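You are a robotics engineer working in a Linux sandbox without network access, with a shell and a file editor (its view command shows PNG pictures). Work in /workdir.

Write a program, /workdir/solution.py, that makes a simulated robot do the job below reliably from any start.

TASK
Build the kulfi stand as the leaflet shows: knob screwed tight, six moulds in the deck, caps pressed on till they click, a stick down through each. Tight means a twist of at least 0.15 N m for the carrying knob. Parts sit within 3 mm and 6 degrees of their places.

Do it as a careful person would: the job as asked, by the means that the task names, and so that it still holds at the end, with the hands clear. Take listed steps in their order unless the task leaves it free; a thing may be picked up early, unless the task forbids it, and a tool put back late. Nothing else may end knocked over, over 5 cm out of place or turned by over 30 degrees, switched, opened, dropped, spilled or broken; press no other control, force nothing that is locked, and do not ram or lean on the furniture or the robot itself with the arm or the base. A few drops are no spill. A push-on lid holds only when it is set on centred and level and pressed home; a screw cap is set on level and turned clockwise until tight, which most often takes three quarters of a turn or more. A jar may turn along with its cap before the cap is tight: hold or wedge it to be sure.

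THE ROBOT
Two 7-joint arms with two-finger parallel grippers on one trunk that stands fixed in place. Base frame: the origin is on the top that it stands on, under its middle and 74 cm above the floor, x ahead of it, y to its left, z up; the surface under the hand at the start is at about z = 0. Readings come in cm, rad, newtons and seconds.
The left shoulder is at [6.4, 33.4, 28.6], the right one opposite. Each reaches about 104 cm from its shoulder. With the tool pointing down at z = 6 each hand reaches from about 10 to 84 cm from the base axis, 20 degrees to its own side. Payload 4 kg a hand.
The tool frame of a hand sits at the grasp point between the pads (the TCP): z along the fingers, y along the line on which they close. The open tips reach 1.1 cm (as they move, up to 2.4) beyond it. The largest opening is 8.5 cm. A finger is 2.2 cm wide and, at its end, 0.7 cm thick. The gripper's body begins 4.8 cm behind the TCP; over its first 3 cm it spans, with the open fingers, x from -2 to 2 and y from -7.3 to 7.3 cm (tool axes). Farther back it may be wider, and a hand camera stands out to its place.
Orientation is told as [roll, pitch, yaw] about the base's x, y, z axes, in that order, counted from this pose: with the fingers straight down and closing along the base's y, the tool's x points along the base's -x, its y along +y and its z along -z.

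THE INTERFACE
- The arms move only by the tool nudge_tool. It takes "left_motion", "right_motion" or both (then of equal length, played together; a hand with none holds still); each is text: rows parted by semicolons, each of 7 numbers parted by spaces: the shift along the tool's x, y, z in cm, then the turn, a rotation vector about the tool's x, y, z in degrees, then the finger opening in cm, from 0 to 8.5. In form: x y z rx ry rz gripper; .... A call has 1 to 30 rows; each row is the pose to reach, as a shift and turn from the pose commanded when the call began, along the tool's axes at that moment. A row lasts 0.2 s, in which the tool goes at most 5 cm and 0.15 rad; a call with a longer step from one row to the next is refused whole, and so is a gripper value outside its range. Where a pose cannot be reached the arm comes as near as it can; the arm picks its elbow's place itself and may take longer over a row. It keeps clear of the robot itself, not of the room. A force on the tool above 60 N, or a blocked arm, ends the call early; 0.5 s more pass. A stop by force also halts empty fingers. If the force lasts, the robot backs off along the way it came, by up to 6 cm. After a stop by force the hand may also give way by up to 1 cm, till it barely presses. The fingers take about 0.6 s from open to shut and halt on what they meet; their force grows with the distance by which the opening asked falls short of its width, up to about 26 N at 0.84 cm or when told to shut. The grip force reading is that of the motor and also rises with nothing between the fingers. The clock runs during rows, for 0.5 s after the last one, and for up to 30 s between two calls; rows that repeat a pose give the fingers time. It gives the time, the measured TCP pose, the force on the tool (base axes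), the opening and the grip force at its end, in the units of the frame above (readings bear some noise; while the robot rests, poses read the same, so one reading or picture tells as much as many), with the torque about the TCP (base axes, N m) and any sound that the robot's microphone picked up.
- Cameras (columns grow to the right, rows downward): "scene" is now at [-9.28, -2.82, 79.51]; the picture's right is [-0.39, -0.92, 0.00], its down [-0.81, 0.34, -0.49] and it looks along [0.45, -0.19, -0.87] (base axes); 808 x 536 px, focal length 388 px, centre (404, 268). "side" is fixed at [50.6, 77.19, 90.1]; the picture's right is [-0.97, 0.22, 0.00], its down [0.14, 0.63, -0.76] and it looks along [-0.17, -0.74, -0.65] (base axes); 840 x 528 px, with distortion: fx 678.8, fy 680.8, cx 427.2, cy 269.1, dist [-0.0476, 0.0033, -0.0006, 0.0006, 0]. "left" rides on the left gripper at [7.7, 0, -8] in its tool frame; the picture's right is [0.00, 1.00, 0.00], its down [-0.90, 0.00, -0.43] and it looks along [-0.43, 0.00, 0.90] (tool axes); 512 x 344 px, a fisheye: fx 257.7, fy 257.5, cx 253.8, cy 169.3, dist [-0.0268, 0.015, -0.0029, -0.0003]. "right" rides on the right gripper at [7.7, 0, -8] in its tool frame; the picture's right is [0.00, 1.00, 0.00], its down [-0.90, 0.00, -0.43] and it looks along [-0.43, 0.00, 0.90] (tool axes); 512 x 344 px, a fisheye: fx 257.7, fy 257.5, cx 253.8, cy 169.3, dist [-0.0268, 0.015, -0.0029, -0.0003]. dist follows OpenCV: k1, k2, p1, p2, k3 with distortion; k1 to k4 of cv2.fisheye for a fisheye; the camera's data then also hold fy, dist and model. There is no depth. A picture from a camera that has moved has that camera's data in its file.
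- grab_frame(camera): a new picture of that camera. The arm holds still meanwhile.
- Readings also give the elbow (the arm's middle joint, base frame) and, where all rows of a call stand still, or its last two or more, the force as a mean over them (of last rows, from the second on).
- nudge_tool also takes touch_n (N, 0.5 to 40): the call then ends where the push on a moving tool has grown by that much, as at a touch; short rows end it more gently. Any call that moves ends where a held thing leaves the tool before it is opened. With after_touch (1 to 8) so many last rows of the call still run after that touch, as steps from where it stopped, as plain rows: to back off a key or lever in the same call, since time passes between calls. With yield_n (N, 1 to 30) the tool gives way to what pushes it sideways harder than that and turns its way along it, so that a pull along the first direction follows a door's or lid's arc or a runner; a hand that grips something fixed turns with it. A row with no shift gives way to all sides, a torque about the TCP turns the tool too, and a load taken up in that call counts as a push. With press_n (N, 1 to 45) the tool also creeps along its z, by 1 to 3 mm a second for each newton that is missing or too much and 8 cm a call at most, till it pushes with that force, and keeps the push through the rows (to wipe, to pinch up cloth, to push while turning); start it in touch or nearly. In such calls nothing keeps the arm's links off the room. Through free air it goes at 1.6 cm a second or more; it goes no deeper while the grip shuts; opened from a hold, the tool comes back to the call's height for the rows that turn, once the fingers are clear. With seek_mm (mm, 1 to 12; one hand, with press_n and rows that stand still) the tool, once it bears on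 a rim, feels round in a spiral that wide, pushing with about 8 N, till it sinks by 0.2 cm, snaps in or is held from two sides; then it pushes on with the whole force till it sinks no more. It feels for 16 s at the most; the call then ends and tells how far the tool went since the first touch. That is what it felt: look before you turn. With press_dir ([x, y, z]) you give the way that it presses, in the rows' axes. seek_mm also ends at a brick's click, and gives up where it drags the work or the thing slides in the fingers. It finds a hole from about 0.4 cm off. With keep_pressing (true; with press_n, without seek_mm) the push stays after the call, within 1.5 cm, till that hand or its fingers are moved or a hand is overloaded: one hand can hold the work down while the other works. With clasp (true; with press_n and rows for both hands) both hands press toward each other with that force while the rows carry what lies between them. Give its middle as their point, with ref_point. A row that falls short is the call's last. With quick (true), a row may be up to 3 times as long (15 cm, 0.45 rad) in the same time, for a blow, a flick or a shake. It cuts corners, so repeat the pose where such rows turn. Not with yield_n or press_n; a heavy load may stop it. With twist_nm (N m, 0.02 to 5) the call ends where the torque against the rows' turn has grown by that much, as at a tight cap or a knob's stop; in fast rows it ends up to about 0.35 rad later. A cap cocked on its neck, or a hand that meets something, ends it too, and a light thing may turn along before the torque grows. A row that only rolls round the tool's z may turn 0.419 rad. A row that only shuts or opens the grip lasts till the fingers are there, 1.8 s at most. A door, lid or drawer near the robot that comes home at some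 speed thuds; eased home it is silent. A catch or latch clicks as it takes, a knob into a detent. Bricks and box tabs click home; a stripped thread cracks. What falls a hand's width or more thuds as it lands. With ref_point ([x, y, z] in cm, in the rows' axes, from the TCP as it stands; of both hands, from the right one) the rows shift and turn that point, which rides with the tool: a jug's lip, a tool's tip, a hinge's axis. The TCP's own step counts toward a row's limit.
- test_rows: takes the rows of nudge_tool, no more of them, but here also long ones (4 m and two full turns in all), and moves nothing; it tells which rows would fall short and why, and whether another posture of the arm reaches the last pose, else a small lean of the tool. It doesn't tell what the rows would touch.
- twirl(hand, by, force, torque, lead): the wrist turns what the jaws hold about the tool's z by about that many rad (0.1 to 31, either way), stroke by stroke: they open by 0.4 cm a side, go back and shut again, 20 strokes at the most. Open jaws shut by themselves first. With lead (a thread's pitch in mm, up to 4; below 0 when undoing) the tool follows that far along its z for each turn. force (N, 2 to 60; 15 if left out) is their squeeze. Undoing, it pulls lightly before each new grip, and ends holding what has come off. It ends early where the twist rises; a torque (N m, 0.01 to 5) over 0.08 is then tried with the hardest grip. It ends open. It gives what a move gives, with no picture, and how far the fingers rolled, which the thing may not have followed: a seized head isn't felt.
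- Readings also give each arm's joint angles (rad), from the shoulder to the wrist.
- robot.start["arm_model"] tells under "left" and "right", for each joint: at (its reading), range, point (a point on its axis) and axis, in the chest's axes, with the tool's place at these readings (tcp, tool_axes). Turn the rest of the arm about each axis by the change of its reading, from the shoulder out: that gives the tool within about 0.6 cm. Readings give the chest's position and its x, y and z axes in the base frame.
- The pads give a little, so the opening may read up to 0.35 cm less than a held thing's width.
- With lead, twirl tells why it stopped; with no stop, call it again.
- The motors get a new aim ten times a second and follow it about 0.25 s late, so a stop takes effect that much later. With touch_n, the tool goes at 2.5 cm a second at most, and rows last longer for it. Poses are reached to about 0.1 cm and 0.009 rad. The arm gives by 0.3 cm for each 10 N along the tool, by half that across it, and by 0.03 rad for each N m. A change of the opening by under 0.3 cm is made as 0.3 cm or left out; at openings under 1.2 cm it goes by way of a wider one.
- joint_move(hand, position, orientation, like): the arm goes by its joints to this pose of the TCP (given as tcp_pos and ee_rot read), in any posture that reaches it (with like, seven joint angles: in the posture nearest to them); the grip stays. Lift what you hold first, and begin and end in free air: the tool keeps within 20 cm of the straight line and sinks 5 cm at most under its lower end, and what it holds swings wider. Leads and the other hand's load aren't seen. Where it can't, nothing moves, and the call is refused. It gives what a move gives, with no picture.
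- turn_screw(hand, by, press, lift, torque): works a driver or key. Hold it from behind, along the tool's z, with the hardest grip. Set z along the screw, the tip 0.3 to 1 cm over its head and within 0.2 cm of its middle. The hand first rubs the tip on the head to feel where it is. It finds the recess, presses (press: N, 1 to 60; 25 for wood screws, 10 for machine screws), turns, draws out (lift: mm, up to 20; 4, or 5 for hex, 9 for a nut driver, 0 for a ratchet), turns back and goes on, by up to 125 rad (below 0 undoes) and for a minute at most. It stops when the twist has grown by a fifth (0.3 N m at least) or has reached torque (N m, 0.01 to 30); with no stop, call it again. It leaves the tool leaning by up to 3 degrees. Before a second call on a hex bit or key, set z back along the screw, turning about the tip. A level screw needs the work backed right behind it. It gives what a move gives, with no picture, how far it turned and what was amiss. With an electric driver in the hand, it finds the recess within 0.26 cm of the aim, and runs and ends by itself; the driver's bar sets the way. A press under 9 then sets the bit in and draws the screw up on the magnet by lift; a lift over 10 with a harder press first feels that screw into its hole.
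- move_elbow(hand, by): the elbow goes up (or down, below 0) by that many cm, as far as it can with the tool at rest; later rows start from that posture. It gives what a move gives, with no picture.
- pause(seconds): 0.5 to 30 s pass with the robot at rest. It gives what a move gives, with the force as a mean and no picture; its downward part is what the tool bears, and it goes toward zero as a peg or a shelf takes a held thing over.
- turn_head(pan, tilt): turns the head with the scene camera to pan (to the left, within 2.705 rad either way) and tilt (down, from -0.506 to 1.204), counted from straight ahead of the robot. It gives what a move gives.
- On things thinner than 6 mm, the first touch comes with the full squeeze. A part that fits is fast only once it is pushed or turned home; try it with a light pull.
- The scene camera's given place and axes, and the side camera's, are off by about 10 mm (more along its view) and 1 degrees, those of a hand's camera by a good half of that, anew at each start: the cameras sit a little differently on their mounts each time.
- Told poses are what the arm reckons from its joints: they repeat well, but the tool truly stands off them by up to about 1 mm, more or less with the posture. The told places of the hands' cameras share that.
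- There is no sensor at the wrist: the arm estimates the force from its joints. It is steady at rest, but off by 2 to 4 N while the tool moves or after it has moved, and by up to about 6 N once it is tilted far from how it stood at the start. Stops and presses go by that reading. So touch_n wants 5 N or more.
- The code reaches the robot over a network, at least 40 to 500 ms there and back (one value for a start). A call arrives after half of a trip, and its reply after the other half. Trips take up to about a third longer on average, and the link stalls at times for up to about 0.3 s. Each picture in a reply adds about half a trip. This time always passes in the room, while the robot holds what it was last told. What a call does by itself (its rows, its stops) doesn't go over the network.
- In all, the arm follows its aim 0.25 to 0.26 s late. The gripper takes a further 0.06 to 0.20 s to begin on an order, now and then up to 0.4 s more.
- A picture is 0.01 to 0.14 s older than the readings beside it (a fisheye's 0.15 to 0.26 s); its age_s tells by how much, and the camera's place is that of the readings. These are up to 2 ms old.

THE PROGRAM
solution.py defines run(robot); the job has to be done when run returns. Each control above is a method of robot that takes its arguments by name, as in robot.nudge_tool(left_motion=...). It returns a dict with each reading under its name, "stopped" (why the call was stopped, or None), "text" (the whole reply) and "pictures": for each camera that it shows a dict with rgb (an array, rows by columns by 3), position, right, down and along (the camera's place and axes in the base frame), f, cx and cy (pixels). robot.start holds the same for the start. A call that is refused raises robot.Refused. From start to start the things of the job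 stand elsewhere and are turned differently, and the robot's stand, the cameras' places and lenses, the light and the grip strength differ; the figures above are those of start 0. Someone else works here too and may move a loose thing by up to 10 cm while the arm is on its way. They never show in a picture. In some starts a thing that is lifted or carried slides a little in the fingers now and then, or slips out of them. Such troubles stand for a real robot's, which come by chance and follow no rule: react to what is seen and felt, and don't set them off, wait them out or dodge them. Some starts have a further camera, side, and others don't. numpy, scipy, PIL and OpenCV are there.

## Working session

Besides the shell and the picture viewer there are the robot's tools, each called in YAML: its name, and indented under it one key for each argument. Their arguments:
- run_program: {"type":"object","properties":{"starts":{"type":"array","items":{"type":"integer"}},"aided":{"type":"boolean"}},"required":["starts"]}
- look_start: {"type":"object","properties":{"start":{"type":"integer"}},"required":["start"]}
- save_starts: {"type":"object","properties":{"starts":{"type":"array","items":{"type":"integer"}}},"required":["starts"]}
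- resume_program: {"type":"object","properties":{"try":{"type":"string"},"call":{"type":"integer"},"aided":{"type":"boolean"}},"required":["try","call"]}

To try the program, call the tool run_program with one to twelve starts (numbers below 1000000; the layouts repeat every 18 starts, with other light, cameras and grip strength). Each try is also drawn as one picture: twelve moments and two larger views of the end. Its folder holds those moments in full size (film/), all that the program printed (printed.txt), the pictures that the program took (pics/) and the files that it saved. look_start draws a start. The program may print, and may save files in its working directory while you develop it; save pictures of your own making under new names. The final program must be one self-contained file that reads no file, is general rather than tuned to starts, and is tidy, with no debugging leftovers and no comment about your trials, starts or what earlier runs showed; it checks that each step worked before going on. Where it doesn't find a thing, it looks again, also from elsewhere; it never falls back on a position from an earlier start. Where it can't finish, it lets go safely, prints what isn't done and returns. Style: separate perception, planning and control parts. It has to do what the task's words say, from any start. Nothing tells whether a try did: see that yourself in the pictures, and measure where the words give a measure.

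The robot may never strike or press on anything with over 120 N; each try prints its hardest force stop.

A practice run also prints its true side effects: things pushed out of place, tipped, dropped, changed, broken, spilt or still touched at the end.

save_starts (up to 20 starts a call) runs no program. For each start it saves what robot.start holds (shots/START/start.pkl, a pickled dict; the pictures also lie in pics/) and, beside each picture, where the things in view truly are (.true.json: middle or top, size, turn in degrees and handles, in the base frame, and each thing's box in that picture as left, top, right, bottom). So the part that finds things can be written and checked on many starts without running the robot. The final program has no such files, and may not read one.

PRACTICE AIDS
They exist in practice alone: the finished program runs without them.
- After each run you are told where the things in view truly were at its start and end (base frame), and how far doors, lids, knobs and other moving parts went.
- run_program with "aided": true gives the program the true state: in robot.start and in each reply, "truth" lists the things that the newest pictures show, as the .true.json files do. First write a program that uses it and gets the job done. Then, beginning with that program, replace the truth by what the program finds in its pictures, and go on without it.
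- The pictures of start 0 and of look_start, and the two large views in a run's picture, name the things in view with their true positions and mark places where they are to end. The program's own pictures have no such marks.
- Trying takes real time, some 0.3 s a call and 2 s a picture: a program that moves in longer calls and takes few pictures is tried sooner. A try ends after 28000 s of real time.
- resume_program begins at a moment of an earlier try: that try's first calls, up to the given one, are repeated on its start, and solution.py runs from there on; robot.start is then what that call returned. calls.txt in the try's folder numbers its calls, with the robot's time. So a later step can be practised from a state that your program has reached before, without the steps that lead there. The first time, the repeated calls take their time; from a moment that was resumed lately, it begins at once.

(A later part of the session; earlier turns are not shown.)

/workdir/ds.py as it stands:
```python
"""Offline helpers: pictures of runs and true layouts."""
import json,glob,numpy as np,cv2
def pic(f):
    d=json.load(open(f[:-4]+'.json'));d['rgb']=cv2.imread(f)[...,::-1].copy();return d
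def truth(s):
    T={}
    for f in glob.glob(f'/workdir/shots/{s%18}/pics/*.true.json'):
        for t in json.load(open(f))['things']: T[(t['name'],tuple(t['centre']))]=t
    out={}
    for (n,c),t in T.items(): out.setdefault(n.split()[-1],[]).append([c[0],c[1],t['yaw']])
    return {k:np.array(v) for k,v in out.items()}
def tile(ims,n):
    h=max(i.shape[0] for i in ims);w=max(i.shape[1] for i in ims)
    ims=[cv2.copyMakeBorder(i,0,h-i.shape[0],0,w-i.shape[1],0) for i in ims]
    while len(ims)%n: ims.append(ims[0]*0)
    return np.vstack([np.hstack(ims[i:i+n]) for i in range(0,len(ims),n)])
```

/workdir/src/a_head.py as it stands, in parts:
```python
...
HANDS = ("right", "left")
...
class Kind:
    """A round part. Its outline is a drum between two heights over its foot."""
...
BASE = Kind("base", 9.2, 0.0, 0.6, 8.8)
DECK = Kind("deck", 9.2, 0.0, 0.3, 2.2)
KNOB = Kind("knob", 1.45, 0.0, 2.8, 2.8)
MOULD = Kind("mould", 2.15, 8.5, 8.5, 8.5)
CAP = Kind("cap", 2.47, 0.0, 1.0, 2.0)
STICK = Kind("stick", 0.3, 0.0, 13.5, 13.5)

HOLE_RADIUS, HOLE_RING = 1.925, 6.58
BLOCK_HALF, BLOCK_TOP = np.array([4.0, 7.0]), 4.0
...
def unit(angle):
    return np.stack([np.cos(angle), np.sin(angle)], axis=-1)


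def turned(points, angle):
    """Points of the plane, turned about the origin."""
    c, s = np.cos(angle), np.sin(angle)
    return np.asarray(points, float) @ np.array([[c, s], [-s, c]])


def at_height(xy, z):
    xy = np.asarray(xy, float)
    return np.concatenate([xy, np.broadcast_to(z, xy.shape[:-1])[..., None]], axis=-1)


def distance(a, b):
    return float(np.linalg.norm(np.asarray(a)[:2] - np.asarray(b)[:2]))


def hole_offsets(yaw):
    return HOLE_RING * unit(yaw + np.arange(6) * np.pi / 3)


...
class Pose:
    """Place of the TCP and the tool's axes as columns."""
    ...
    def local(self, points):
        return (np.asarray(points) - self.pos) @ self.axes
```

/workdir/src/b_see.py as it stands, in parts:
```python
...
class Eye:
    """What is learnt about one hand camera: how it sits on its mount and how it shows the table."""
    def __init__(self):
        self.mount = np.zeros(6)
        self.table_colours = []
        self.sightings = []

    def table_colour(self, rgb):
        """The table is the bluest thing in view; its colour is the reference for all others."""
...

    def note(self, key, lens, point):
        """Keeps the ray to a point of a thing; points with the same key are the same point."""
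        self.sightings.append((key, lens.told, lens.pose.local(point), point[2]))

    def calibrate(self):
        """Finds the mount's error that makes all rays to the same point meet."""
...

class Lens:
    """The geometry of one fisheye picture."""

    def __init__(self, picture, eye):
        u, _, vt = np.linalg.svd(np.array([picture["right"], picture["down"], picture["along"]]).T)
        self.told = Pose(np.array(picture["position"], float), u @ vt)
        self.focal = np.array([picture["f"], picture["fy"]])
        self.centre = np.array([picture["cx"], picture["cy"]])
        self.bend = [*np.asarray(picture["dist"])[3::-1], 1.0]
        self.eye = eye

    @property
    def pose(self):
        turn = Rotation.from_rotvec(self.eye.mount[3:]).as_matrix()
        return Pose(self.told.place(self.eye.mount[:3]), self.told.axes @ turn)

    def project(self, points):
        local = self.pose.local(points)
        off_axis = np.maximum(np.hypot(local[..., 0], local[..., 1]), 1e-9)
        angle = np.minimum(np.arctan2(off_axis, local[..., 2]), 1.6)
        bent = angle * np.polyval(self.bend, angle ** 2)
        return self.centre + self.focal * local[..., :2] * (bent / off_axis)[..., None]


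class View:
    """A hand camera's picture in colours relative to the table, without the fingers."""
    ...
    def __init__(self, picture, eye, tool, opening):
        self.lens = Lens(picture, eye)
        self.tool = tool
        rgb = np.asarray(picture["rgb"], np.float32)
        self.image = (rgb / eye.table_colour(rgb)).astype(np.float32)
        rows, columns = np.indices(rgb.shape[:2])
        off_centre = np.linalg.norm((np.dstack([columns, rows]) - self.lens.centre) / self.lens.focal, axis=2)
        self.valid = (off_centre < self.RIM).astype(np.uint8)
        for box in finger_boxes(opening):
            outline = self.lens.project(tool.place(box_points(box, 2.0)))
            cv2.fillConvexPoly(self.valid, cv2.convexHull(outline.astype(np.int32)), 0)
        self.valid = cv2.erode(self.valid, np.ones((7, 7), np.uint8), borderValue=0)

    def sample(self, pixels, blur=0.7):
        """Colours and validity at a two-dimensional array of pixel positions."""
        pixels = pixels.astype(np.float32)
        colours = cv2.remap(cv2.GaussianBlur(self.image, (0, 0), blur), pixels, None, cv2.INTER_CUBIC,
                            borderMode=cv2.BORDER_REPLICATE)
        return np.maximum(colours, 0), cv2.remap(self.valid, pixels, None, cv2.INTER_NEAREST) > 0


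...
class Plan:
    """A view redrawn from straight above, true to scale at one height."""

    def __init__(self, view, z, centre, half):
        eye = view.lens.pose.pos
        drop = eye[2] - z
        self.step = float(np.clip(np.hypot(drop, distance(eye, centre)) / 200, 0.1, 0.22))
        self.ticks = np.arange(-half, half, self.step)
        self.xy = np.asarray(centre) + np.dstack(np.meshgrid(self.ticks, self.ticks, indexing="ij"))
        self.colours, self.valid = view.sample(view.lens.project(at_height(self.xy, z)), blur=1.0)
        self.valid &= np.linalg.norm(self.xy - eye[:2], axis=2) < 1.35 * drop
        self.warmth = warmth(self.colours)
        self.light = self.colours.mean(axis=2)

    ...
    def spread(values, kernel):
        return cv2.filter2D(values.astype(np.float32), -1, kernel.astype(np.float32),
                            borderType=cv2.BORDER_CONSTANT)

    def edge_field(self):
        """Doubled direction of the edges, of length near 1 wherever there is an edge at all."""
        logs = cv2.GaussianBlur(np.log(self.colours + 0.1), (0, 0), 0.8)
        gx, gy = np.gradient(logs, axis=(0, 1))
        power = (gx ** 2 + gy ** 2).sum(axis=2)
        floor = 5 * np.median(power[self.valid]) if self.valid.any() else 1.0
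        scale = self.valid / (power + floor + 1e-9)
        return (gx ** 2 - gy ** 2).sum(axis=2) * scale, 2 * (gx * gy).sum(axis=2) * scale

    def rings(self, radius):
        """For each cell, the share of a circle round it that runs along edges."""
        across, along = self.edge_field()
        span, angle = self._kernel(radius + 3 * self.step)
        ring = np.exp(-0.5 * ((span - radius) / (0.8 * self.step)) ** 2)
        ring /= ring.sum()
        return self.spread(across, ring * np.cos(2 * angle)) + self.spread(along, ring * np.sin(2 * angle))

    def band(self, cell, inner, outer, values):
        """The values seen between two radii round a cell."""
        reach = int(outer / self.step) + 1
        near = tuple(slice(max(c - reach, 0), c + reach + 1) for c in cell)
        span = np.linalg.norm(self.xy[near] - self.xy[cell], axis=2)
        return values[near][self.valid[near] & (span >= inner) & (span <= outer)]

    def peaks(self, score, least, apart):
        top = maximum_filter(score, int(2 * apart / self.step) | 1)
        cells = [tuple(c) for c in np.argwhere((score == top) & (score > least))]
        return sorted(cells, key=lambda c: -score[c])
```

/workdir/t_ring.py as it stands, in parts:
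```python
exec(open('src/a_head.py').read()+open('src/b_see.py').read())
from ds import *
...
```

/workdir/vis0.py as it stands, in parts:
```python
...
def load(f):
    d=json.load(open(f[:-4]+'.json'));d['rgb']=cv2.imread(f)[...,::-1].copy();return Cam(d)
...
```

View /workdir/v/a.png

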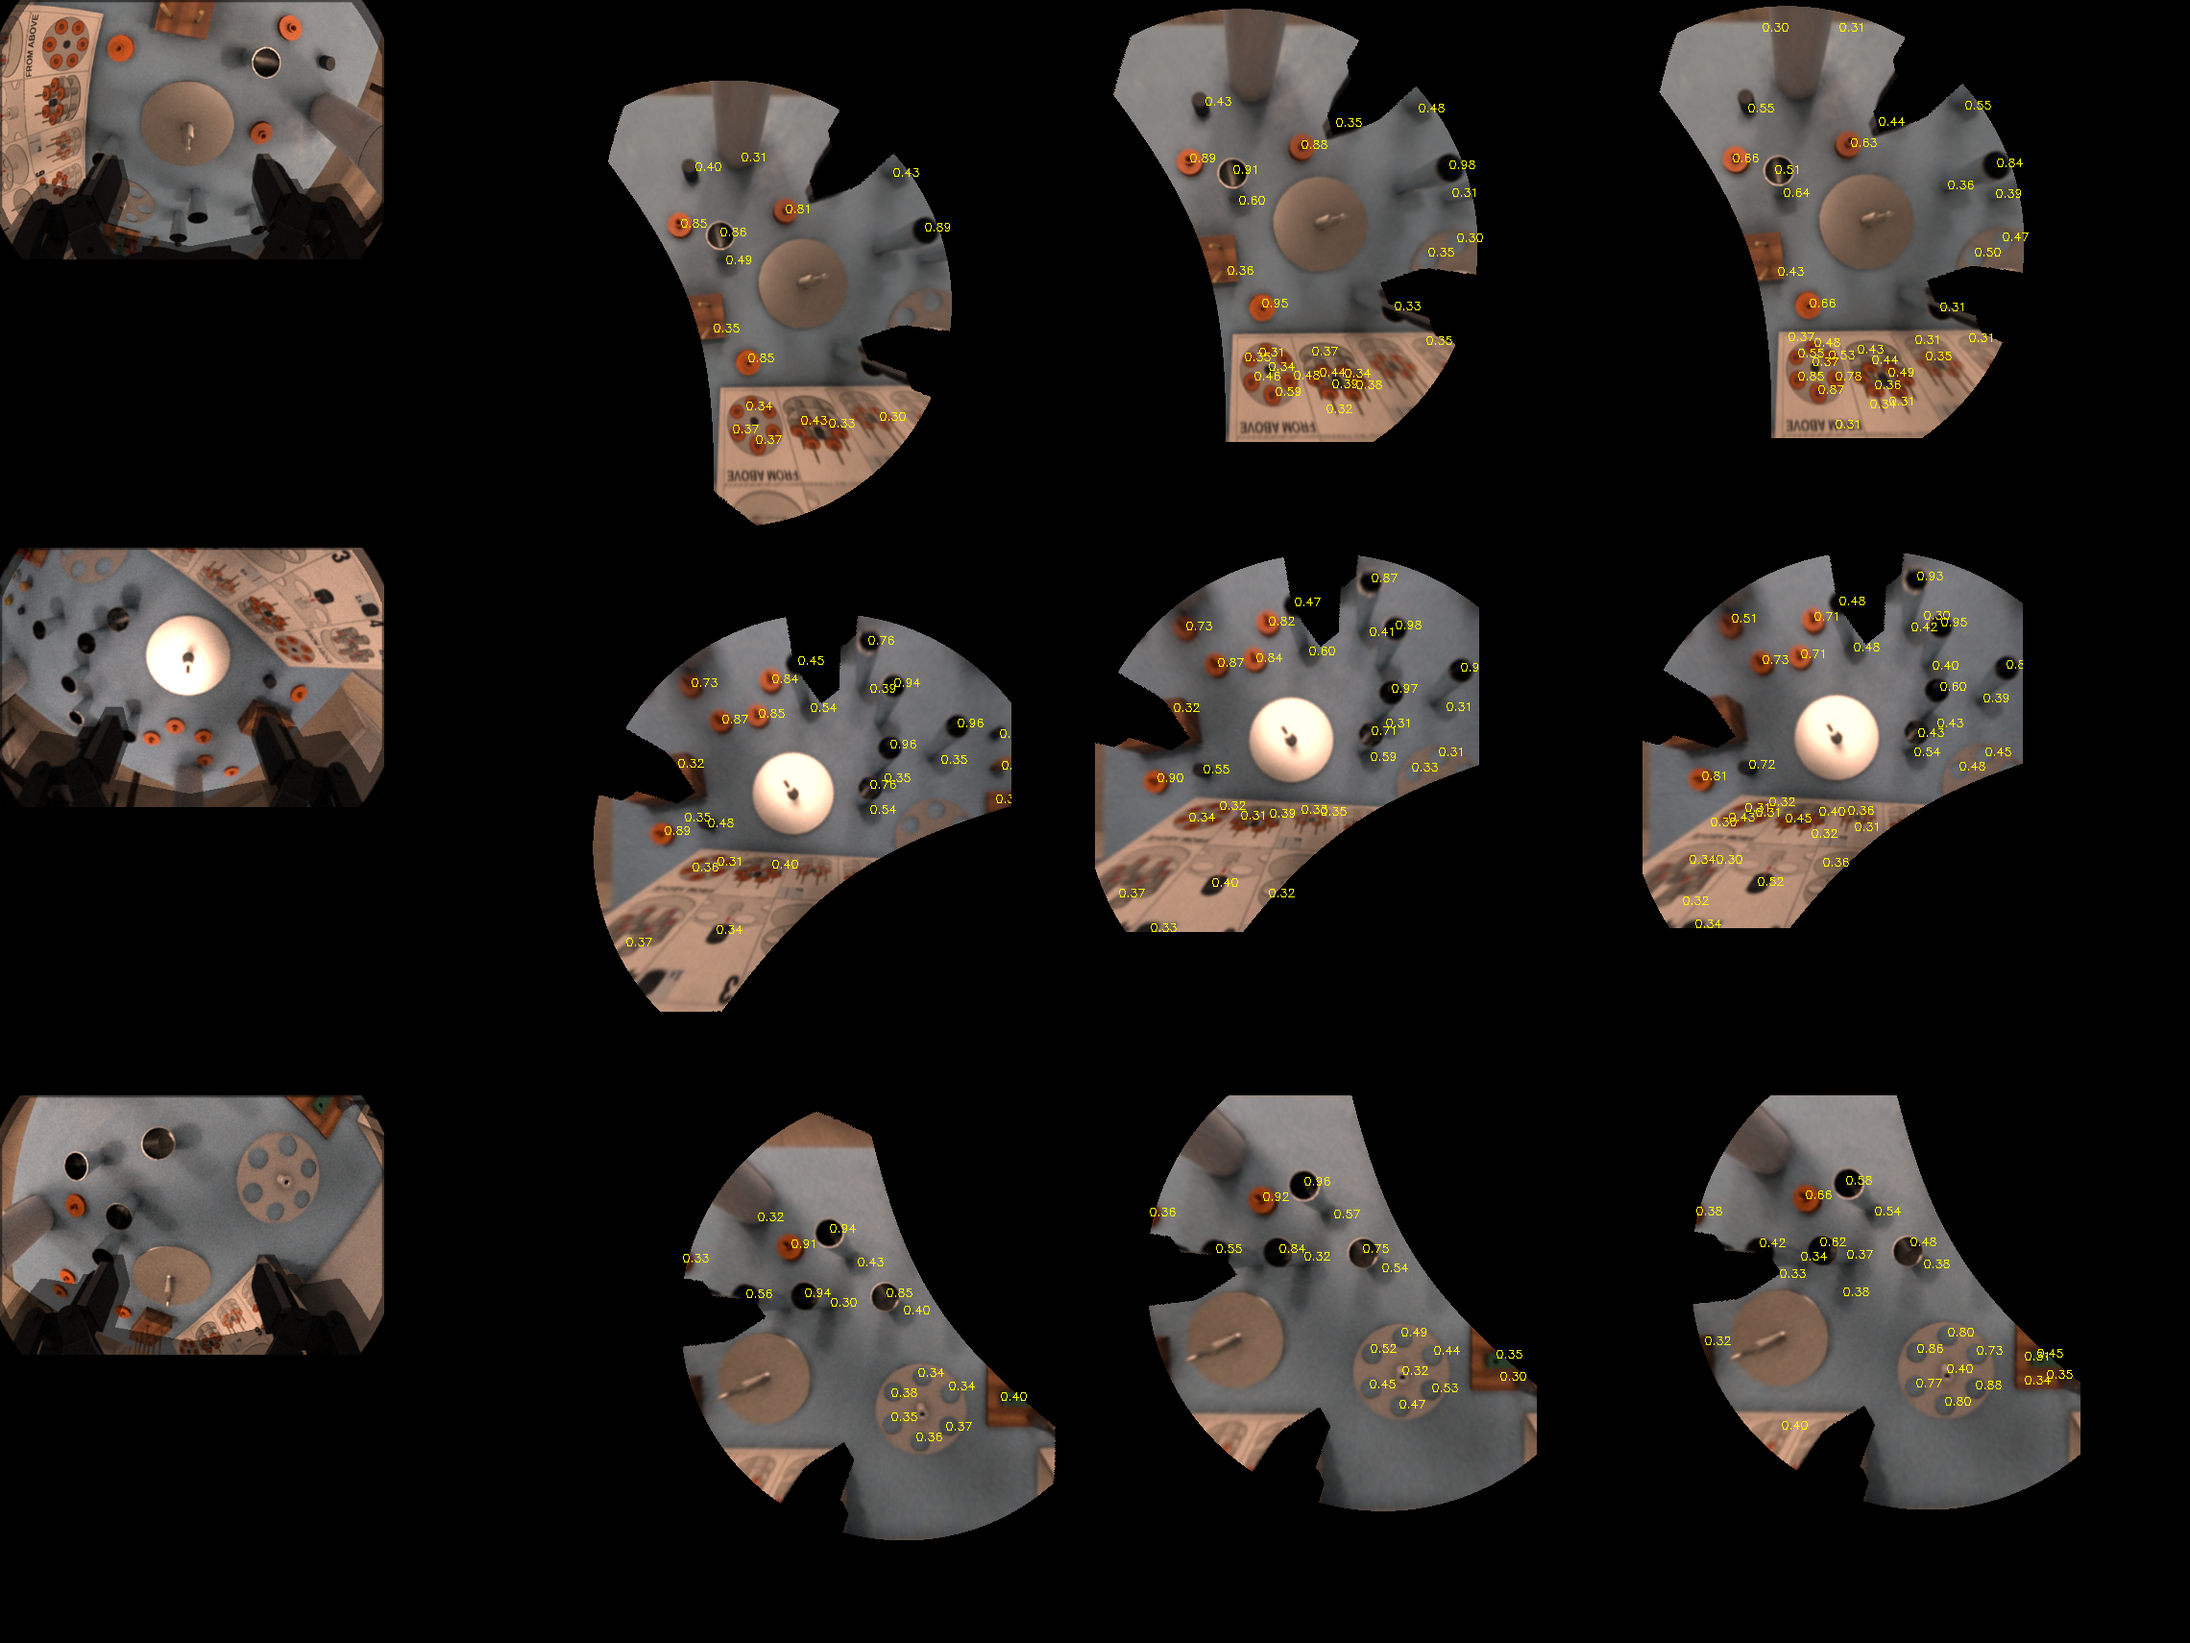

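```bash
cd /workdir && python - <<'EOF'
s=open('src/b_see.py').read()
a=s.index('    def note(self');b=s.index('class Lens:')
s=s[:a]+'''    def calibrate(self, groups):
        """Finds the mount's error that makes the rays of each group of sightings meet."""
        groups = [[s for s in group if s.lens.eye is self] for group in groups]
        groups = [group for group in groups if len(group) > 1]
        used = [s for group in groups for s in group]
        if len(used) < 6:
            return
        index = np.repeat(np.arange(len(groups)), [len(group) for group in groups])
        origins = np.array([s.lens.told.pos for s in used])
        axes = np.array([s.lens.told.axes for s in used])
        rays = np.array([s.ray for s in used])
        heights = np.array([s.z for s in used])
        weight = np.array([1 / s.error for s in used])

        def residuals(mount):
            origin = origins + axes @ mount[:3]
            ray = np.einsum("nij,nj->ni", axes, Rotation.from_rotvec(mount[3:]).apply(rays))
            hits = origin[:, :2] + ray[:, :2] * ((heights - origin[:, 2]) / ray[:, 2])[:, None]
            mean = np.stack([np.bincount(index, weight ** 2 * h) for h in hits.T], axis=1)
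            mean /= np.bincount(index, weight ** 2)[:, None]
            misses = (hits - mean[index]) * weight[:, None]
            return np.concatenate([misses.ravel(), mount[:3] / 0.8, mount[3:] / 0.015])

        for loss, scale in (("soft_l1", 2.0), ("cauchy", 1.5)):
            self.mount = least_squares(residuals, self.mount, loss=loss, f_scale=scale,
                                       x_scale=[1, 1, 1, 0.02, 0.02, 0.02]).x


'''+s[b:]
s=s.replace("        self.sightings = []\n","")
s=s.replace('''        colours = cv2.remap(cv2.GaussianBlur(self.image, (0, 0), blur), pixels, None, cv2.INTER_CUBIC,
                            borderMode=cv2.BORDER_REPLICATE)''','''        colours = cv2.remap(self.image, pixels, None, cv2.INTER_CUBIC, borderMode=cv2.BORDER_REPLICATE)''')
s=s.replace('''    def sample(self, pixels, blur=0.7):
        """Colours and validity at a two-dimensional array of pixel positions."""
        pixels = pixels.astype(np.float32)''','''    def sample(self, points):
        """Colours at a two-dimensional array of points, and whether each is in view."""
        pixels = self.lens.project(points).astype(np.float32)''')
s=s.replace("view.sample(view.lens.project(at_height(self.xy, z)), blur=1.0)","view.sample(at_height(self.xy, z))")
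s=s.replace("self.image = (rgb / eye.table_colour(rgb)).astype(np.float32)","self.image = cv2.GaussianBlur(rgb / eye.table_colour(rgb).astype(np.float32), (0, 0), 0.8)")
open('src/b_see.py','w').write(s)
EOF
cat > src/c_find.py <<'EOF'

@dataclass
class Sighting:
    """One fit of a thing's outline. It is kept as a ray, so it profits from later calibration."""
    kind: Kind
    lens: Lens
    ray: np.ndarray
    z: float
    yaw: float
    growth: float
    support: float
    seen: float

    @property
    def xy(self):
        pose = self.lens.pose
        way = pose.axes @ self.ray
        return (pose.pos + way * (self.z - pose.pos[2]) / way[2])[:2]

    @property
    def error(self):
        stretch = self.ray @ self.ray / (self.lens.told.pos[2] - self.z)
        return (0.03 + 0.0015 * stretch) / self.seen


def drum_outline(radius, count, centre=(0.0, 0.0), hollow=False):
    """Points, outward normals and the side on which the material lies."""
    normals = unit(np.arange(count) * 2 * np.pi / count)
    return centre + radius * normals, -normals if hollow else normals


def outline_of(kind):
    """Points of a kind's outline about its middle, and their normals away from the material."""
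    if kind is BLOCK:
        points, normals = [], []
        for axis, side in product((0, 1), (-1, 1)):
            edge = np.zeros((int(5 * BLOCK_HALF[1 - axis]), 2))
            edge[:, 1 - axis] = np.linspace(-0.9, 0.9, len(edge)) * BLOCK_HALF[1 - axis]
            edge[:, axis] = side * BLOCK_HALF[axis]
            points.append(edge)
            normals.append(np.tile(side * np.eye(2)[axis], (len(edge), 1)))
        return np.vstack(points), np.vstack(normals)
    drums = [drum_outline(kind.radius, 160 if kind.radius > 5 else 72)]
    if kind is DECK:
        drums += [drum_outline(HOLE_RADIUS, 40, centre, hollow=True) for centre in hole_offsets(0.0)]
    return np.vstack([d[0] for d in drums]), np.vstack([d[1] for d in drums])


def edge_strength(kind, slope):
    """How well a change of colour, going outward, suits the outline of a kind."""
    if kind in (CAP, BLOCK):
        return slope @ [-0.6, 0.0, 1.0]
    if kind in (MOULD, KNOB):
        return slope.mean(axis=-1)
    return np.linalg.norm(slope, axis=-1)


def fit_outline(view, kind, xy, foot=0.0, yaw=0.0, slack=0.5):
    """Lays the outline of a kind onto the edges near a guess. None if too little of it is in view."""
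    points, normals = outline_of(kind)
    eye = view.lens.pose.pos
    middle = foot + (kind.low + kind.high) / 2
    pixel = np.linalg.norm(at_height(xy, middle) - eye) / view.lens.focal[0]
    state = np.array([*xy, yaw, 0.0])
    for reach in (max(slack, 3 * pixel), max(slack / 2, 2.5 * pixel), 2.2 * pixel, 2.2 * pixel):
        arms, outward = turned(points, state[2]), turned(normals, state[2])
        rim = state[:2] + arms + state[3] * outward
        far_side = ((rim - eye[:2]) * outward).sum(axis=1) > 0
        steps = np.linspace(-reach, reach, int(6 * reach / pixel) | 1)
        probes = at_height(rim[:, None] + steps[:, None] * outward[:, None],
                           foot + np.where(far_side, kind.high, kind.low)[:, None])
        colours, valid = view.sample(probes)
        valid = valid.all(axis=1)
        if valid.mean() < 0.3:
            return None
        strength = edge_strength(kind, np.gradient(colours, steps, axis=1)) * pixel
        best = strength.argmax(axis=1)
        peak = strength.max(axis=1)
        ridge = np.maximum(strength - 0.7 * peak[:, None], 0) * (abs(steps - steps[best, None]) < 1.5 * pixel)
        shift = (ridge * steps).sum(axis=1) / (ridge.sum(axis=1) + 1e-9)
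        usable = valid & (peak > 0.02) & (best > 0) & (best < len(steps) - 1)
        turning = arms[:, 0] * outward[:, 1] - arms[:, 1] * outward[:, 0]
        design = np.column_stack([outward, turning, np.ones(len(rim))])
        weight = usable.astype(float)
        for scale in np.geomspace(reach, 0.4 * pixel, 6):
            change = np.linalg.solve((design.T * weight) @ design + np.diag([0.01, 0.01, 0.01, 0.3]),
                                     (design.T * weight) @ shift)
            miss = shift - design @ change
            weight = usable / (1 + (miss / scale) ** 2)
        state += change
    support = (usable & (abs(miss) < 0.8 * pixel + 0.02)).sum() / valid.sum()
    ray = view.lens.pose.local(at_height(state[:2], middle))
    return Sighting(kind, view.lens, ray, middle, state[2], state[3], support, valid.mean())


def middle_of(values):
    return np.median(values) if len(values) else np.nan


def guess_caps(plan):
    for cell in plan.peaks(plan.rings(CAP.radius), 0.35, 2.0):
        if middle_of(plan.band(cell, 0.9, 2.1, plan.warmth)) > 1.15 and \
                middle_of(plan.band(cell, 2.9, 3.6, plan.warmth)) < 0.7:
            yield plan.xy[cell], 0.0


def guess_moulds(plan):
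    for cell in plan.peaks(plan.rings(MOULD.radius), 0.35, 2.0):
        if middle_of(plan.band(cell, 0.0, 1.8, plan.light)) < 0.6 and \
                0.1 < middle_of(plan.band(cell, 0.0, 1.8, plan.warmth)) < 0.75:
            yield plan.xy[cell], 0.0


def guess_knobs(plan):
    span, _ = plan.kernel(3.2)
    inside, outside = span < 1.4, (span > 2.2) & (span < 3.2)
    shade = np.log(plan.light + 0.1) - 1.5 * np.clip(plan.warmth, 0, 0.35)
    score = plan.average(shade, outside) - plan.average(shade, inside)
    for cell in plan.peaks(score * plan.valid, 0.45, 2.0):
        if 0.15 < middle_of(plan.band(cell, 0.0, 1.2, plan.warmth)) < 0.6:
            yield plan.xy[cell], 0.0


def guess_discs(plan, holed):
    """The base and the deck are equally large; the deck has six holes."""
    rim, holes = plan.rings(BASE.radius), plan.rings(HOLE_RADIUS)
    yaws = np.radians(np.arange(0, 60, 2))
    for cell in plan.peaks(rim, 0.25, 3.0)[:6]:
        cells = np.array(cell) + np.array([hole_offsets(yaw) for yaw in yaws]) / plan.step
        score = map_coordinates(holes, np.moveaxis(cells, -1, 0), order=1).mean(axis=1)
        if holed == (score.max() > 0.2) and 0.15 < middle_of(plan.band(cell, 2.0, 8.5, plan.warmth)) < 0.6:
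            yield plan.xy[cell], yaws[score.argmax()] * holed


def guess_blocks(plan):
    wood = (plan.warmth > 0.7) & (plan.warmth < 1.35)
    span, angle = plan.kernel(11.0)
    yaws = np.radians(np.arange(-90, 90, 6))
    scores = []
    for yaw in yaws:
        beyond = (abs(span[..., None] * unit(angle - yaw)) - BLOCK_HALF).max(axis=2)
        scores.append(plan.average(wood, beyond < 0) - plan.average(wood, (beyond > 0.5) & (beyond < 2.5)))
    scores = np.array(scores)
    for cell in plan.peaks(scores.max(axis=0) * plan.valid, 0.5, 6.0):
        yield plan.xy[cell], yaws[scores[:, cell[0], cell[1]].argmax()]


GUESSES = {CAP: guess_caps, MOULD: guess_moulds, KNOB: guess_knobs, BLOCK: guess_blocks,
           BASE: lambda plan: guess_discs(plan, False), DECK: lambda plan: guess_discs(plan, True)}


def find(view, kind, centre, half, foot=0.0):
    """All upright things of a kind whose middle lies within half of centre."""
    coarse = kind is BLOCK
    plan = Plan(view, foot + (kind.low + kind.high) / 2, centre, half + kind.radius + 1.5, coarse)
    found = []
    for xy, yaw in GUESSES[kind](plan):
        fit = fit_outline(view, kind, xy, foot, yaw, slack=1.2 if coarse else 0.5)
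        if fit is not None and all(distance(fit.xy, other.xy) > 1.0 for other in found):
            found.append(fit)
    return found

EOF
python - <<'EOF'
s=open('/workdir/src/b_see.py').read()
s=s.replace("def __init__(self, view, z, centre, half):","def __init__(self, view, z, centre, half, coarse=False):")
s=s.replace("self.step = float(np.clip(np.hypot(drop, distance(eye, centre)) / 200, 0.1, 0.22))","self.step = 0.5 if coarse else float(np.clip(np.hypot(drop, distance(eye, centre)) / 200, 0.1, 0.22))")
s=s.replace("_kernel","kernel")
s=s.replace('''    def edge_field''','''    def average(self, values, kernel):
        """The mean of what is seen under a kernel; what isn't seen counts as table."""
        return self.spread(values * self.valid, kernel / kernel.sum())

    def edge_field''')
open('/workdir/src/b_see.py','w').write(s)
s=open('/workdir/src/a_head.py').read()
s=s.replace('STICK = Kind(','BLOCK = Kind("block", 8.1, 0.0, 4.0, 4.0)\nSTICK = Kind(')
open('/workdir/src/a_head.py','w').write(s)
EOF
cat > lib.py <<'EOF'
import glob as _g
exec(''.join(open(f).read() for f in sorted(_g.glob('/workdir/src/[a-y]_*.py'))))
from ds import *
np.set_printoptions(precision=2,suppress=True,linewidth=200)
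CAM=Pose(np.array([7.7,0,-8.]),np.array([[0,1,0],[-.904,0,-.4275],[-.4275,0,.904]]).T)
def mk(f,eye,opening=8.5):
    d=pic(f);L=Lens(d,eye);R=L.told.axes@CAM.axes.T;tool=Pose(L.told.pos-R@CAM.pos,R);return View(d,eye,tool,opening)
EOF
cat > t_find.py <<'EOF'
from lib import *
import time,pickle
rows=[]
t=time.time()
for s in range(1,13):
    T=truth(s);T['block']=T['stick'].mean(0)[None]
    for h in HANDS:
        eye=Eye();fs=sorted(glob.glob(f'runs/011_start{s}/pics/*{h}.png'))[1:]
        V=[mk(f,eye) for f in fs]
        for i,v in enumerate(V):
            c=v.lens.pose.pos[:2]-unit(v.tool.heading)*12
            for k in (BASE,DECK,KNOB,MOULD,CAP,BLOCK):
                for f in find(v,k,c,32):
                    d=min(distance(f.xy,p) for p in T[k.name])
                    rows.append((s,h[0],i,k.name,*f.xy,d,f.growth,f.support,f.seen,f.error))
print(time.time()-t)
pickle.dump(rows,open('v/rows.pkl','wb'))
EOF
python t_find.py && cat > t_stat.py <<'EOF'
import pickle,numpy as np
np.set_printoptions(precision=2,suppress=True,linewidth=200)
rows=pickle.load(open('v/rows.pkl','rb'))
for k in('base','deck','knob','mould','cap','block'):
    R=[r for r in rows if r[3]==k];A=np.array([r[6:] for r in R]);ok=A[:,0]<2.5
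    P=lambda a:np.percentile(a,[1,5,25,50,75,95,99]) if len(a) else None
    print(k,'true',ok.sum(),'growth',P(A[ok,1]),'support',P(A[ok,2]),'seen',P(A[ok,3]))
    print('   false',(~ok).sum(),'growth',P(A[~ok,1]),'support',P(A[~ok,2]))
    if k!='cap':
        bad=[r for r in R if r[6]>2.5 and r[8]>.6 and abs(r[7])<.25]
        print('   bad',len(bad),[(r[0],r[1],r[2],round(r[4]),round(r[5]),round(float(r[7]),2),round(float(r[8]),2),round(float(r[9]),1)) for r in bad[:14]])
EOF
python t_stat.py
```

```text
75.7016613483429
base true 91 growth [-0.51 -0.46 -0.32 -0.14 -0.03  0.16  0.32] support [0.66 0.75 0.85 0.96 1.   1.   1.  ] seen [0.32 0.42 0.7  0.96 1.   1.   1.  ]
   false 169 growth [-0.48 -0.4  -0.22 -0.11 -0.02  0.17  0.27] support [0.21 0.25 0.29 0.34 0.38 0.44 0.53]
   bad 1 [(4, 'r', 4, 48, 2, -0.13, 0.78, 0.6)]
deck true 87 growth [-0.37 -0.25 -0.18 -0.11 -0.05  0.04  0.13] support [0.31 0.38 0.64 0.77 0.86 0.97 1.  ] seen [0.4  0.52 0.84 1.   1.   1.   1.  ]
   false 1 growth [-0.25 -0.25 -0.25 -0.25 -0.25 -0.25 -0.25] support [0.35 0.35 0.35 0.35 0.35 0.35 0.35]
   bad 0 []
knob true 44 growth [-0.37 -0.32 -0.21 -0.11 -0.07 -0.02  0.05] support [0.55 0.66 0.95 0.97 1.   1.   1.  ] seen [0.55 0.75 1.   1.   1.   1.   1.  ]
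   false 1126 growth [-0.77 -0.57 -0.28 -0.07  0.16  0.59  1.17] support [0.   0.26 0.39 0.5  0.58 0.74 0.89]
   bad 86 [(1, 'r', 3, 24, -36, -0.09, 0.62, 1.0), (1, 'r', 3, 28, -53, 0.04, 0.86, 0.5), (1, 'r', 4, 18, -18, -0.09, 0.74, 0.5), (1, 'r', 6, 52, -15, -0.14, 0.64, 0.7), (1, 'r', 7, 6, -14, 0.15, 0.61, 1.0), (1, 'r', 7, 30, 6, -0.16, 0.63, 0.8), (1, 'l', 3, 27, 51, -0.16, 0.6, 0.7), (1, 'l', 5, 24, -5, -0.17, 0.65, 1.0), (2, 'r', 5, 42, 1, -0.18, 0.74, 1.0), (2, 'r', 7, 12, 11, -0.25, 0.65, 1.0), (2, 'l', 5, 42, 1, -0.2, 0.78, 1.0), (3, 'r', 2, 32, -76, 0.01, 0.64, 0.6), (3, 'r', 6, 8, -7, 0.07, 0.62, 0.9), (3, 'r', 7, 8, -6, 0.23, 0.61, 1.0)]
mould true 373 growth [-0.39 -0.3  -0.2  -0.14 -0.08 -0.02  0.02] support [0.84 0.93 1.   1.   1.   1.   1.  ] seen [0.44 0.54 1.   1.   1.   1.   1.  ]
   false 199 growth [-0.6  -0.39 -0.1   0.02  0.14  0.45  0.63] support [0.14 0.25 0.33 0.43 0.54 0.79 1.  ]
   bad 29 [(1, 'r', 0, -5, -56, -0.11, 0.78, 0.5), (1, 'r', 1, 21, -67, -0.25, 0.82, 0.5), (1, 'r', 3, 34, -51, -0.24, 0.81, 0.5), (1, 'l', 0, 39, 53, -0.07, 0.65, 1.0), (1, 'l', 3, 42, 49, -0.08, 0.61, 1.0), (2, 'l', 0, 39, 76, 0.16, 0.75, 1.0), (3, 'l', 0, 40, 57, 0.19, 0.79, 1.0), (3, 'l', 3, 41, 55, 0.08, 0.64, 1.0), (4, 'l', 0, 24, 71, -0.12, 0.69, 1.0), (4, 'l', 1, 30, 70, -0.03, 0.68, 1.0), (4, 'l', 2, 30, 23, -0.12, 0.94, 0.4), (4, 'l', 3, 41, 45, -0.02, 0.61, 1.0), (5, 'l', 3, 41, 57, -0.03, 0.61, 1.0), (5, 'l', 6, 39, 32, -0.04, 0.62, 1.0)]
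cap true 60 growth [-0.28 -0.27 -0.22 -0.14 -0.11 -0.05 -0.01] support [0.91 0.94 0.97 1.   1.   1.   1.  ] seen [0.74 0.87 1.   1.   1.   1.   1.  ]
   false 421 growth [-0.71 -0.43 -0.23 -0.13 -0.07  0.18  0.8 ] support [0.26 0.32 0.47 0.97 1.   1.   1.  ]
block true 62 growth [-0.26 -0.16 -0.07  0.07  0.14  0.26  0.56] support [0.38 0.49 0.81 0.88 0.93 0.98 1.  ] seen [0.58 0.61 0.94 1.   1.   1.   1.  ]
   false 122 growth [-1.81 -1.68 -1.18 -0.47 -0.06  0.34  0.45] support [0.15 0.29 0.38 0.49 0.54 0.67 0.7 ]
   bad 1 [(4, 'r', 5, 46, 19, -0.11, 0.69, 0.6)]
```

```bash
cd /workdir && ls -la . src runs | head -100 && cat src/a_head.py
```

```text
.:
total 108
drwxr-xr-x  8 agent agent 4096 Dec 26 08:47 .
drwxr-xr-x 22 root  root  4096 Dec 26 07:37 ..
-rw-r--r--  1 agent agent 5490 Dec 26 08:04 base.py
-rw-r--r--  1 agent agent  176 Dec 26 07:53 cal_r0.npy
-rw-r--r--  1 agent agent  794 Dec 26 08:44 ds.py
-rw-r--r--  1 agent agent 1288 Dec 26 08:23 e1.py
-rw-r--r--  1 agent agent 1289 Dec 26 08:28 e2.py
-rw-r--r--  1 agent agent  604 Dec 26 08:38 e3.py
-rw-r--r--  1 agent agent  547 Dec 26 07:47 kin0.py
-rw-r--r--  1 agent agent  410 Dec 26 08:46 lib.py
-rw-r--r--  1 agent agent 1592 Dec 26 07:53 m1.py
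-rw-r--r--  1 agent agent 1316 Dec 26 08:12 m2.py
-rw-r--r--  1 agent agent 1647 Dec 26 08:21 m3.py
drwxr-xr-x  2 agent agent 4096 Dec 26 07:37 pics
drwxr-xr-x 23 agent agent 4096 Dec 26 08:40 runs
drwxr-xr-x 20 agent agent 4096 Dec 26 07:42 shots
-rw-r--r--  1 agent agent  785 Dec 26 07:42 show.py
-rw-r--r--  1 agent agent 6094 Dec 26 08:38 solution.py
drwxr-xr-x  2 agent agent 4096 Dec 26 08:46 src
drwxr-xr-x  3 agent agent 4096 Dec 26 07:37 start0
-rw-r--r--  1 agent agent  671 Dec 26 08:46 t_find.py
-rw-r--r--  1 agent agent 1093 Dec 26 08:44 t_ring.py
-rw-r--r--  1 agent agent  744 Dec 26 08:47 t_stat.py
drwxr-xr-x  2 agent agent 4096 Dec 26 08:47 v
-rw-r--r--  1 agent agent 3606 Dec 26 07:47 vis0.py

runs:
total 92
drwxr-xr-x 23 agent agent 4096 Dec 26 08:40 .
drwxr-xr-x  8 agent agent 4096 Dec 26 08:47 ..
drwxr-xr-x  4 agent agent 4096 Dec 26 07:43 002_start0
drwxr-xr-x  4 agent agent 4096 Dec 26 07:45 003_start0
drwxr-xr-x  4 agent agent 4096 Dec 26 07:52 004_start0
drwxr-xr-x  4 agent agent 4096 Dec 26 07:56 005_start0
drwxr-xr-x  4 agent agent 4096 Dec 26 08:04 006_start0
drwxr-xr-x  4 agent agent 4096 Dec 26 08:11 007_start0
drwxr-xr-x  4 agent agent 4096 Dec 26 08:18 008_start0
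drwxr-xr-x  4 agent agent 4096 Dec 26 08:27 009_start0
drwxr-xr-x  4 agent agent 4096 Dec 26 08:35 010_start0
drwxr-xr-x  4 agent agent 4096 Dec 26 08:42 011_start1
drwxr-xr-x  4 agent agent 4096 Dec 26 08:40 011_start10
drwxr-xr-x  4 agent agent 4096 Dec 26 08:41 011_start11
drwxr-xr-x  4 agent agent 4096 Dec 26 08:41 011_start12
drwxr-xr-x  4 agent agent 4096 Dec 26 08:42 011_start2
drwxr-xr-x  4 agent agent 4096 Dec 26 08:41 011_start3
drwxr-xr-x  4 agent agent 4096 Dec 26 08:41 011_start4
drwxr-xr-x  4 agent agent 4096 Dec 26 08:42 011_start5
drwxr-xr-x  4 agent agent 4096 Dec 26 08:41 011_start6
drwxr-xr-x  4 agent agent 4096 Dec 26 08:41 011_start7
drwxr-xr-x  4 agent agent 4096 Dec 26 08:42 011_start8
drwxr-xr-x  4 agent agent 4096 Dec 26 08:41 011_start9

src:
total 28
drwxr-xr-x 2 agent agent 4096 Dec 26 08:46 .
drwxr-xr-x 8 agent agent 4096 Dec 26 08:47 ..
-rw-r--r-- 1 agent agent 4018 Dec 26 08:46 a_head.py
-rw-r--r-- 1 agent agent 7827 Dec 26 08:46 b_see.py
-rw-r--r-- 1 agent agent 7220 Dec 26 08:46 c_find.py
"""Builds the kulfi stand: deck, knob, six moulds, six caps, six sticks.

Lengths are in cm, angles in rad, forces in N; places are in the base frame.
The file has four parts: perception, planning, control, and the job that joins them.
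"""
from dataclasses import dataclass, field
from itertools import product

import cv2
import numpy as np
from scipy.ndimage import distance_transform_edt, map_coordinates, maximum_filter
from scipy.optimize import least_squares
from scipy.spatial.transform import Rotation

UP = np.array([0.0, 0.0, 1.0])
HANDS = ("right", "left")


# ======================================================================================
# The parts and the hand
# ======================================================================================

@dataclass(frozen=True)
class Kind:
    """A round part. Its outline is a drum between two heights over its foot."""
    name: str
    radius: float
    low: float
    high: float
    height: float


BASE = Kind("base", 9.2, 0.0, 0.6, 8.8)
DECK = Kind("deck", 9.2, 0.0, 0.3, 2.2)
KNOB = Kind("knob", 1.45, 0.0, 2.8, 2.8)
MOULD = Kind("mould", 2.15, 8.5, 8.5, 8.5)
CAP = Kind("cap", 2.47, 0.0, 1.0, 2.0)
BLOCK = Kind("block", 8.1, 0.0, 4.0, 4.0)
STICK = Kind("stick", 0.3, 0.0, 13.5, 13.5)

HOLE_RADIUS, HOLE_RING = 1.925, 6.58
BLOCK_HALF, BLOCK_TOP = np.array([4.0, 7.0]), 4.0
BLOCK_HOLES = np.array(list(product((-2.0, 2.0), (-4.5, 0.0, 4.5))))
STICK_FOOT = 0.6


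def wrap(angle, period=2 * np.pi):
    return (angle + period / 2) % period - period / 2


def unit(angle):
    return np.stack([np.cos(angle), np.sin(angle)], axis=-1)


def turned(points, angle):
    """Points of the plane, turned about the origin."""
    c, s = np.cos(angle), np.sin(angle)
    return np.asarray(points, float) @ np.array([[c, s], [-s, c]])


def at_height(xy, z):
    xy = np.asarray(xy, float)
    return np.concatenate([xy, np.broadcast_to(z, xy.shape[:-1])[..., None]], axis=-1)


def distance(a, b):
    return float(np.linalg.norm(np.asarray(a)[:2] - np.asarray(b)[:2]))


def hole_offsets(yaw):
    return HOLE_RING * unit(yaw + np.arange(6) * np.pi / 3)


def tip_reach(opening):
    """How far the fingertips stand beyond the TCP."""
    return 2.4 - 5.7 * (1 - np.cos(np.arcsin((opening / 2 - 0.62) / 5.7)))


def finger_boxes(opening):
    """Boxes (low corner, high corner, tool frame) round the pads and links of both fingers."""
    inner, tip = opening / 2, tip_reach(opening)
    one = [((-1.1, inner, tip - 2.0), (1.1, inner + 0.8, tip)),
           ((-1.1, inner, tip - 3.8), (1.1, inner + 1.5, tip - 2.0)),
           ((-2.0, inner, tip - 6.0), (2.0, inner + 3.1, tip - 3.8)),
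           ((-2.0, 0.0, -9.0), (2.0, 6.2 + opening / 7.7, tip - 6.0))]
    other = [((a[0], -b[1], a[2]), (b[0], -a[1], b[2])) for a, b in one]
    return one + other


def box_points(box, spacing):
    axes = [np.linspace(a, b, int(np.ceil((b - a) / spacing)) + 1) for a, b in zip(*box)]
    return np.array(list(product(*axes)))


@dataclass
class Pose:
    """Place of the TCP and the tool's axes as columns."""
    pos: np.ndarray
    axes: np.ndarray

    @staticmethod
    def pointing(pos, heading, lean=0.0):
        """Fingers down with the camera's side toward heading, then leant toward that side."""
        turn = Rotation.from_euler("ZXY", [heading, np.pi, lean])
        return Pose(np.array(pos, float), turn.as_matrix())

    @property
    def heading(self):
        return float(np.arctan2(self.axes[0, 1], -self.axes[1, 1]))

    @property
    def lean(self):
        return float(np.arctan2(self.axes[2, 0], -self.axes[2, 2]))

    def shifted(self, by):
        return Pose(self.pos + by, self.axes)

    def at(self, xy=None, z=None):
        xy = self.pos[:2] if xy is None else xy
        return Pose(at_height(xy, self.pos[2] if z is None else z), self.axes)

    def place(self, points):
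        return self.pos + np.asarray(points) @ self.axes.T

    def local(self, points):
        return (np.asarray(points) - self.pos) @ self.axes
```

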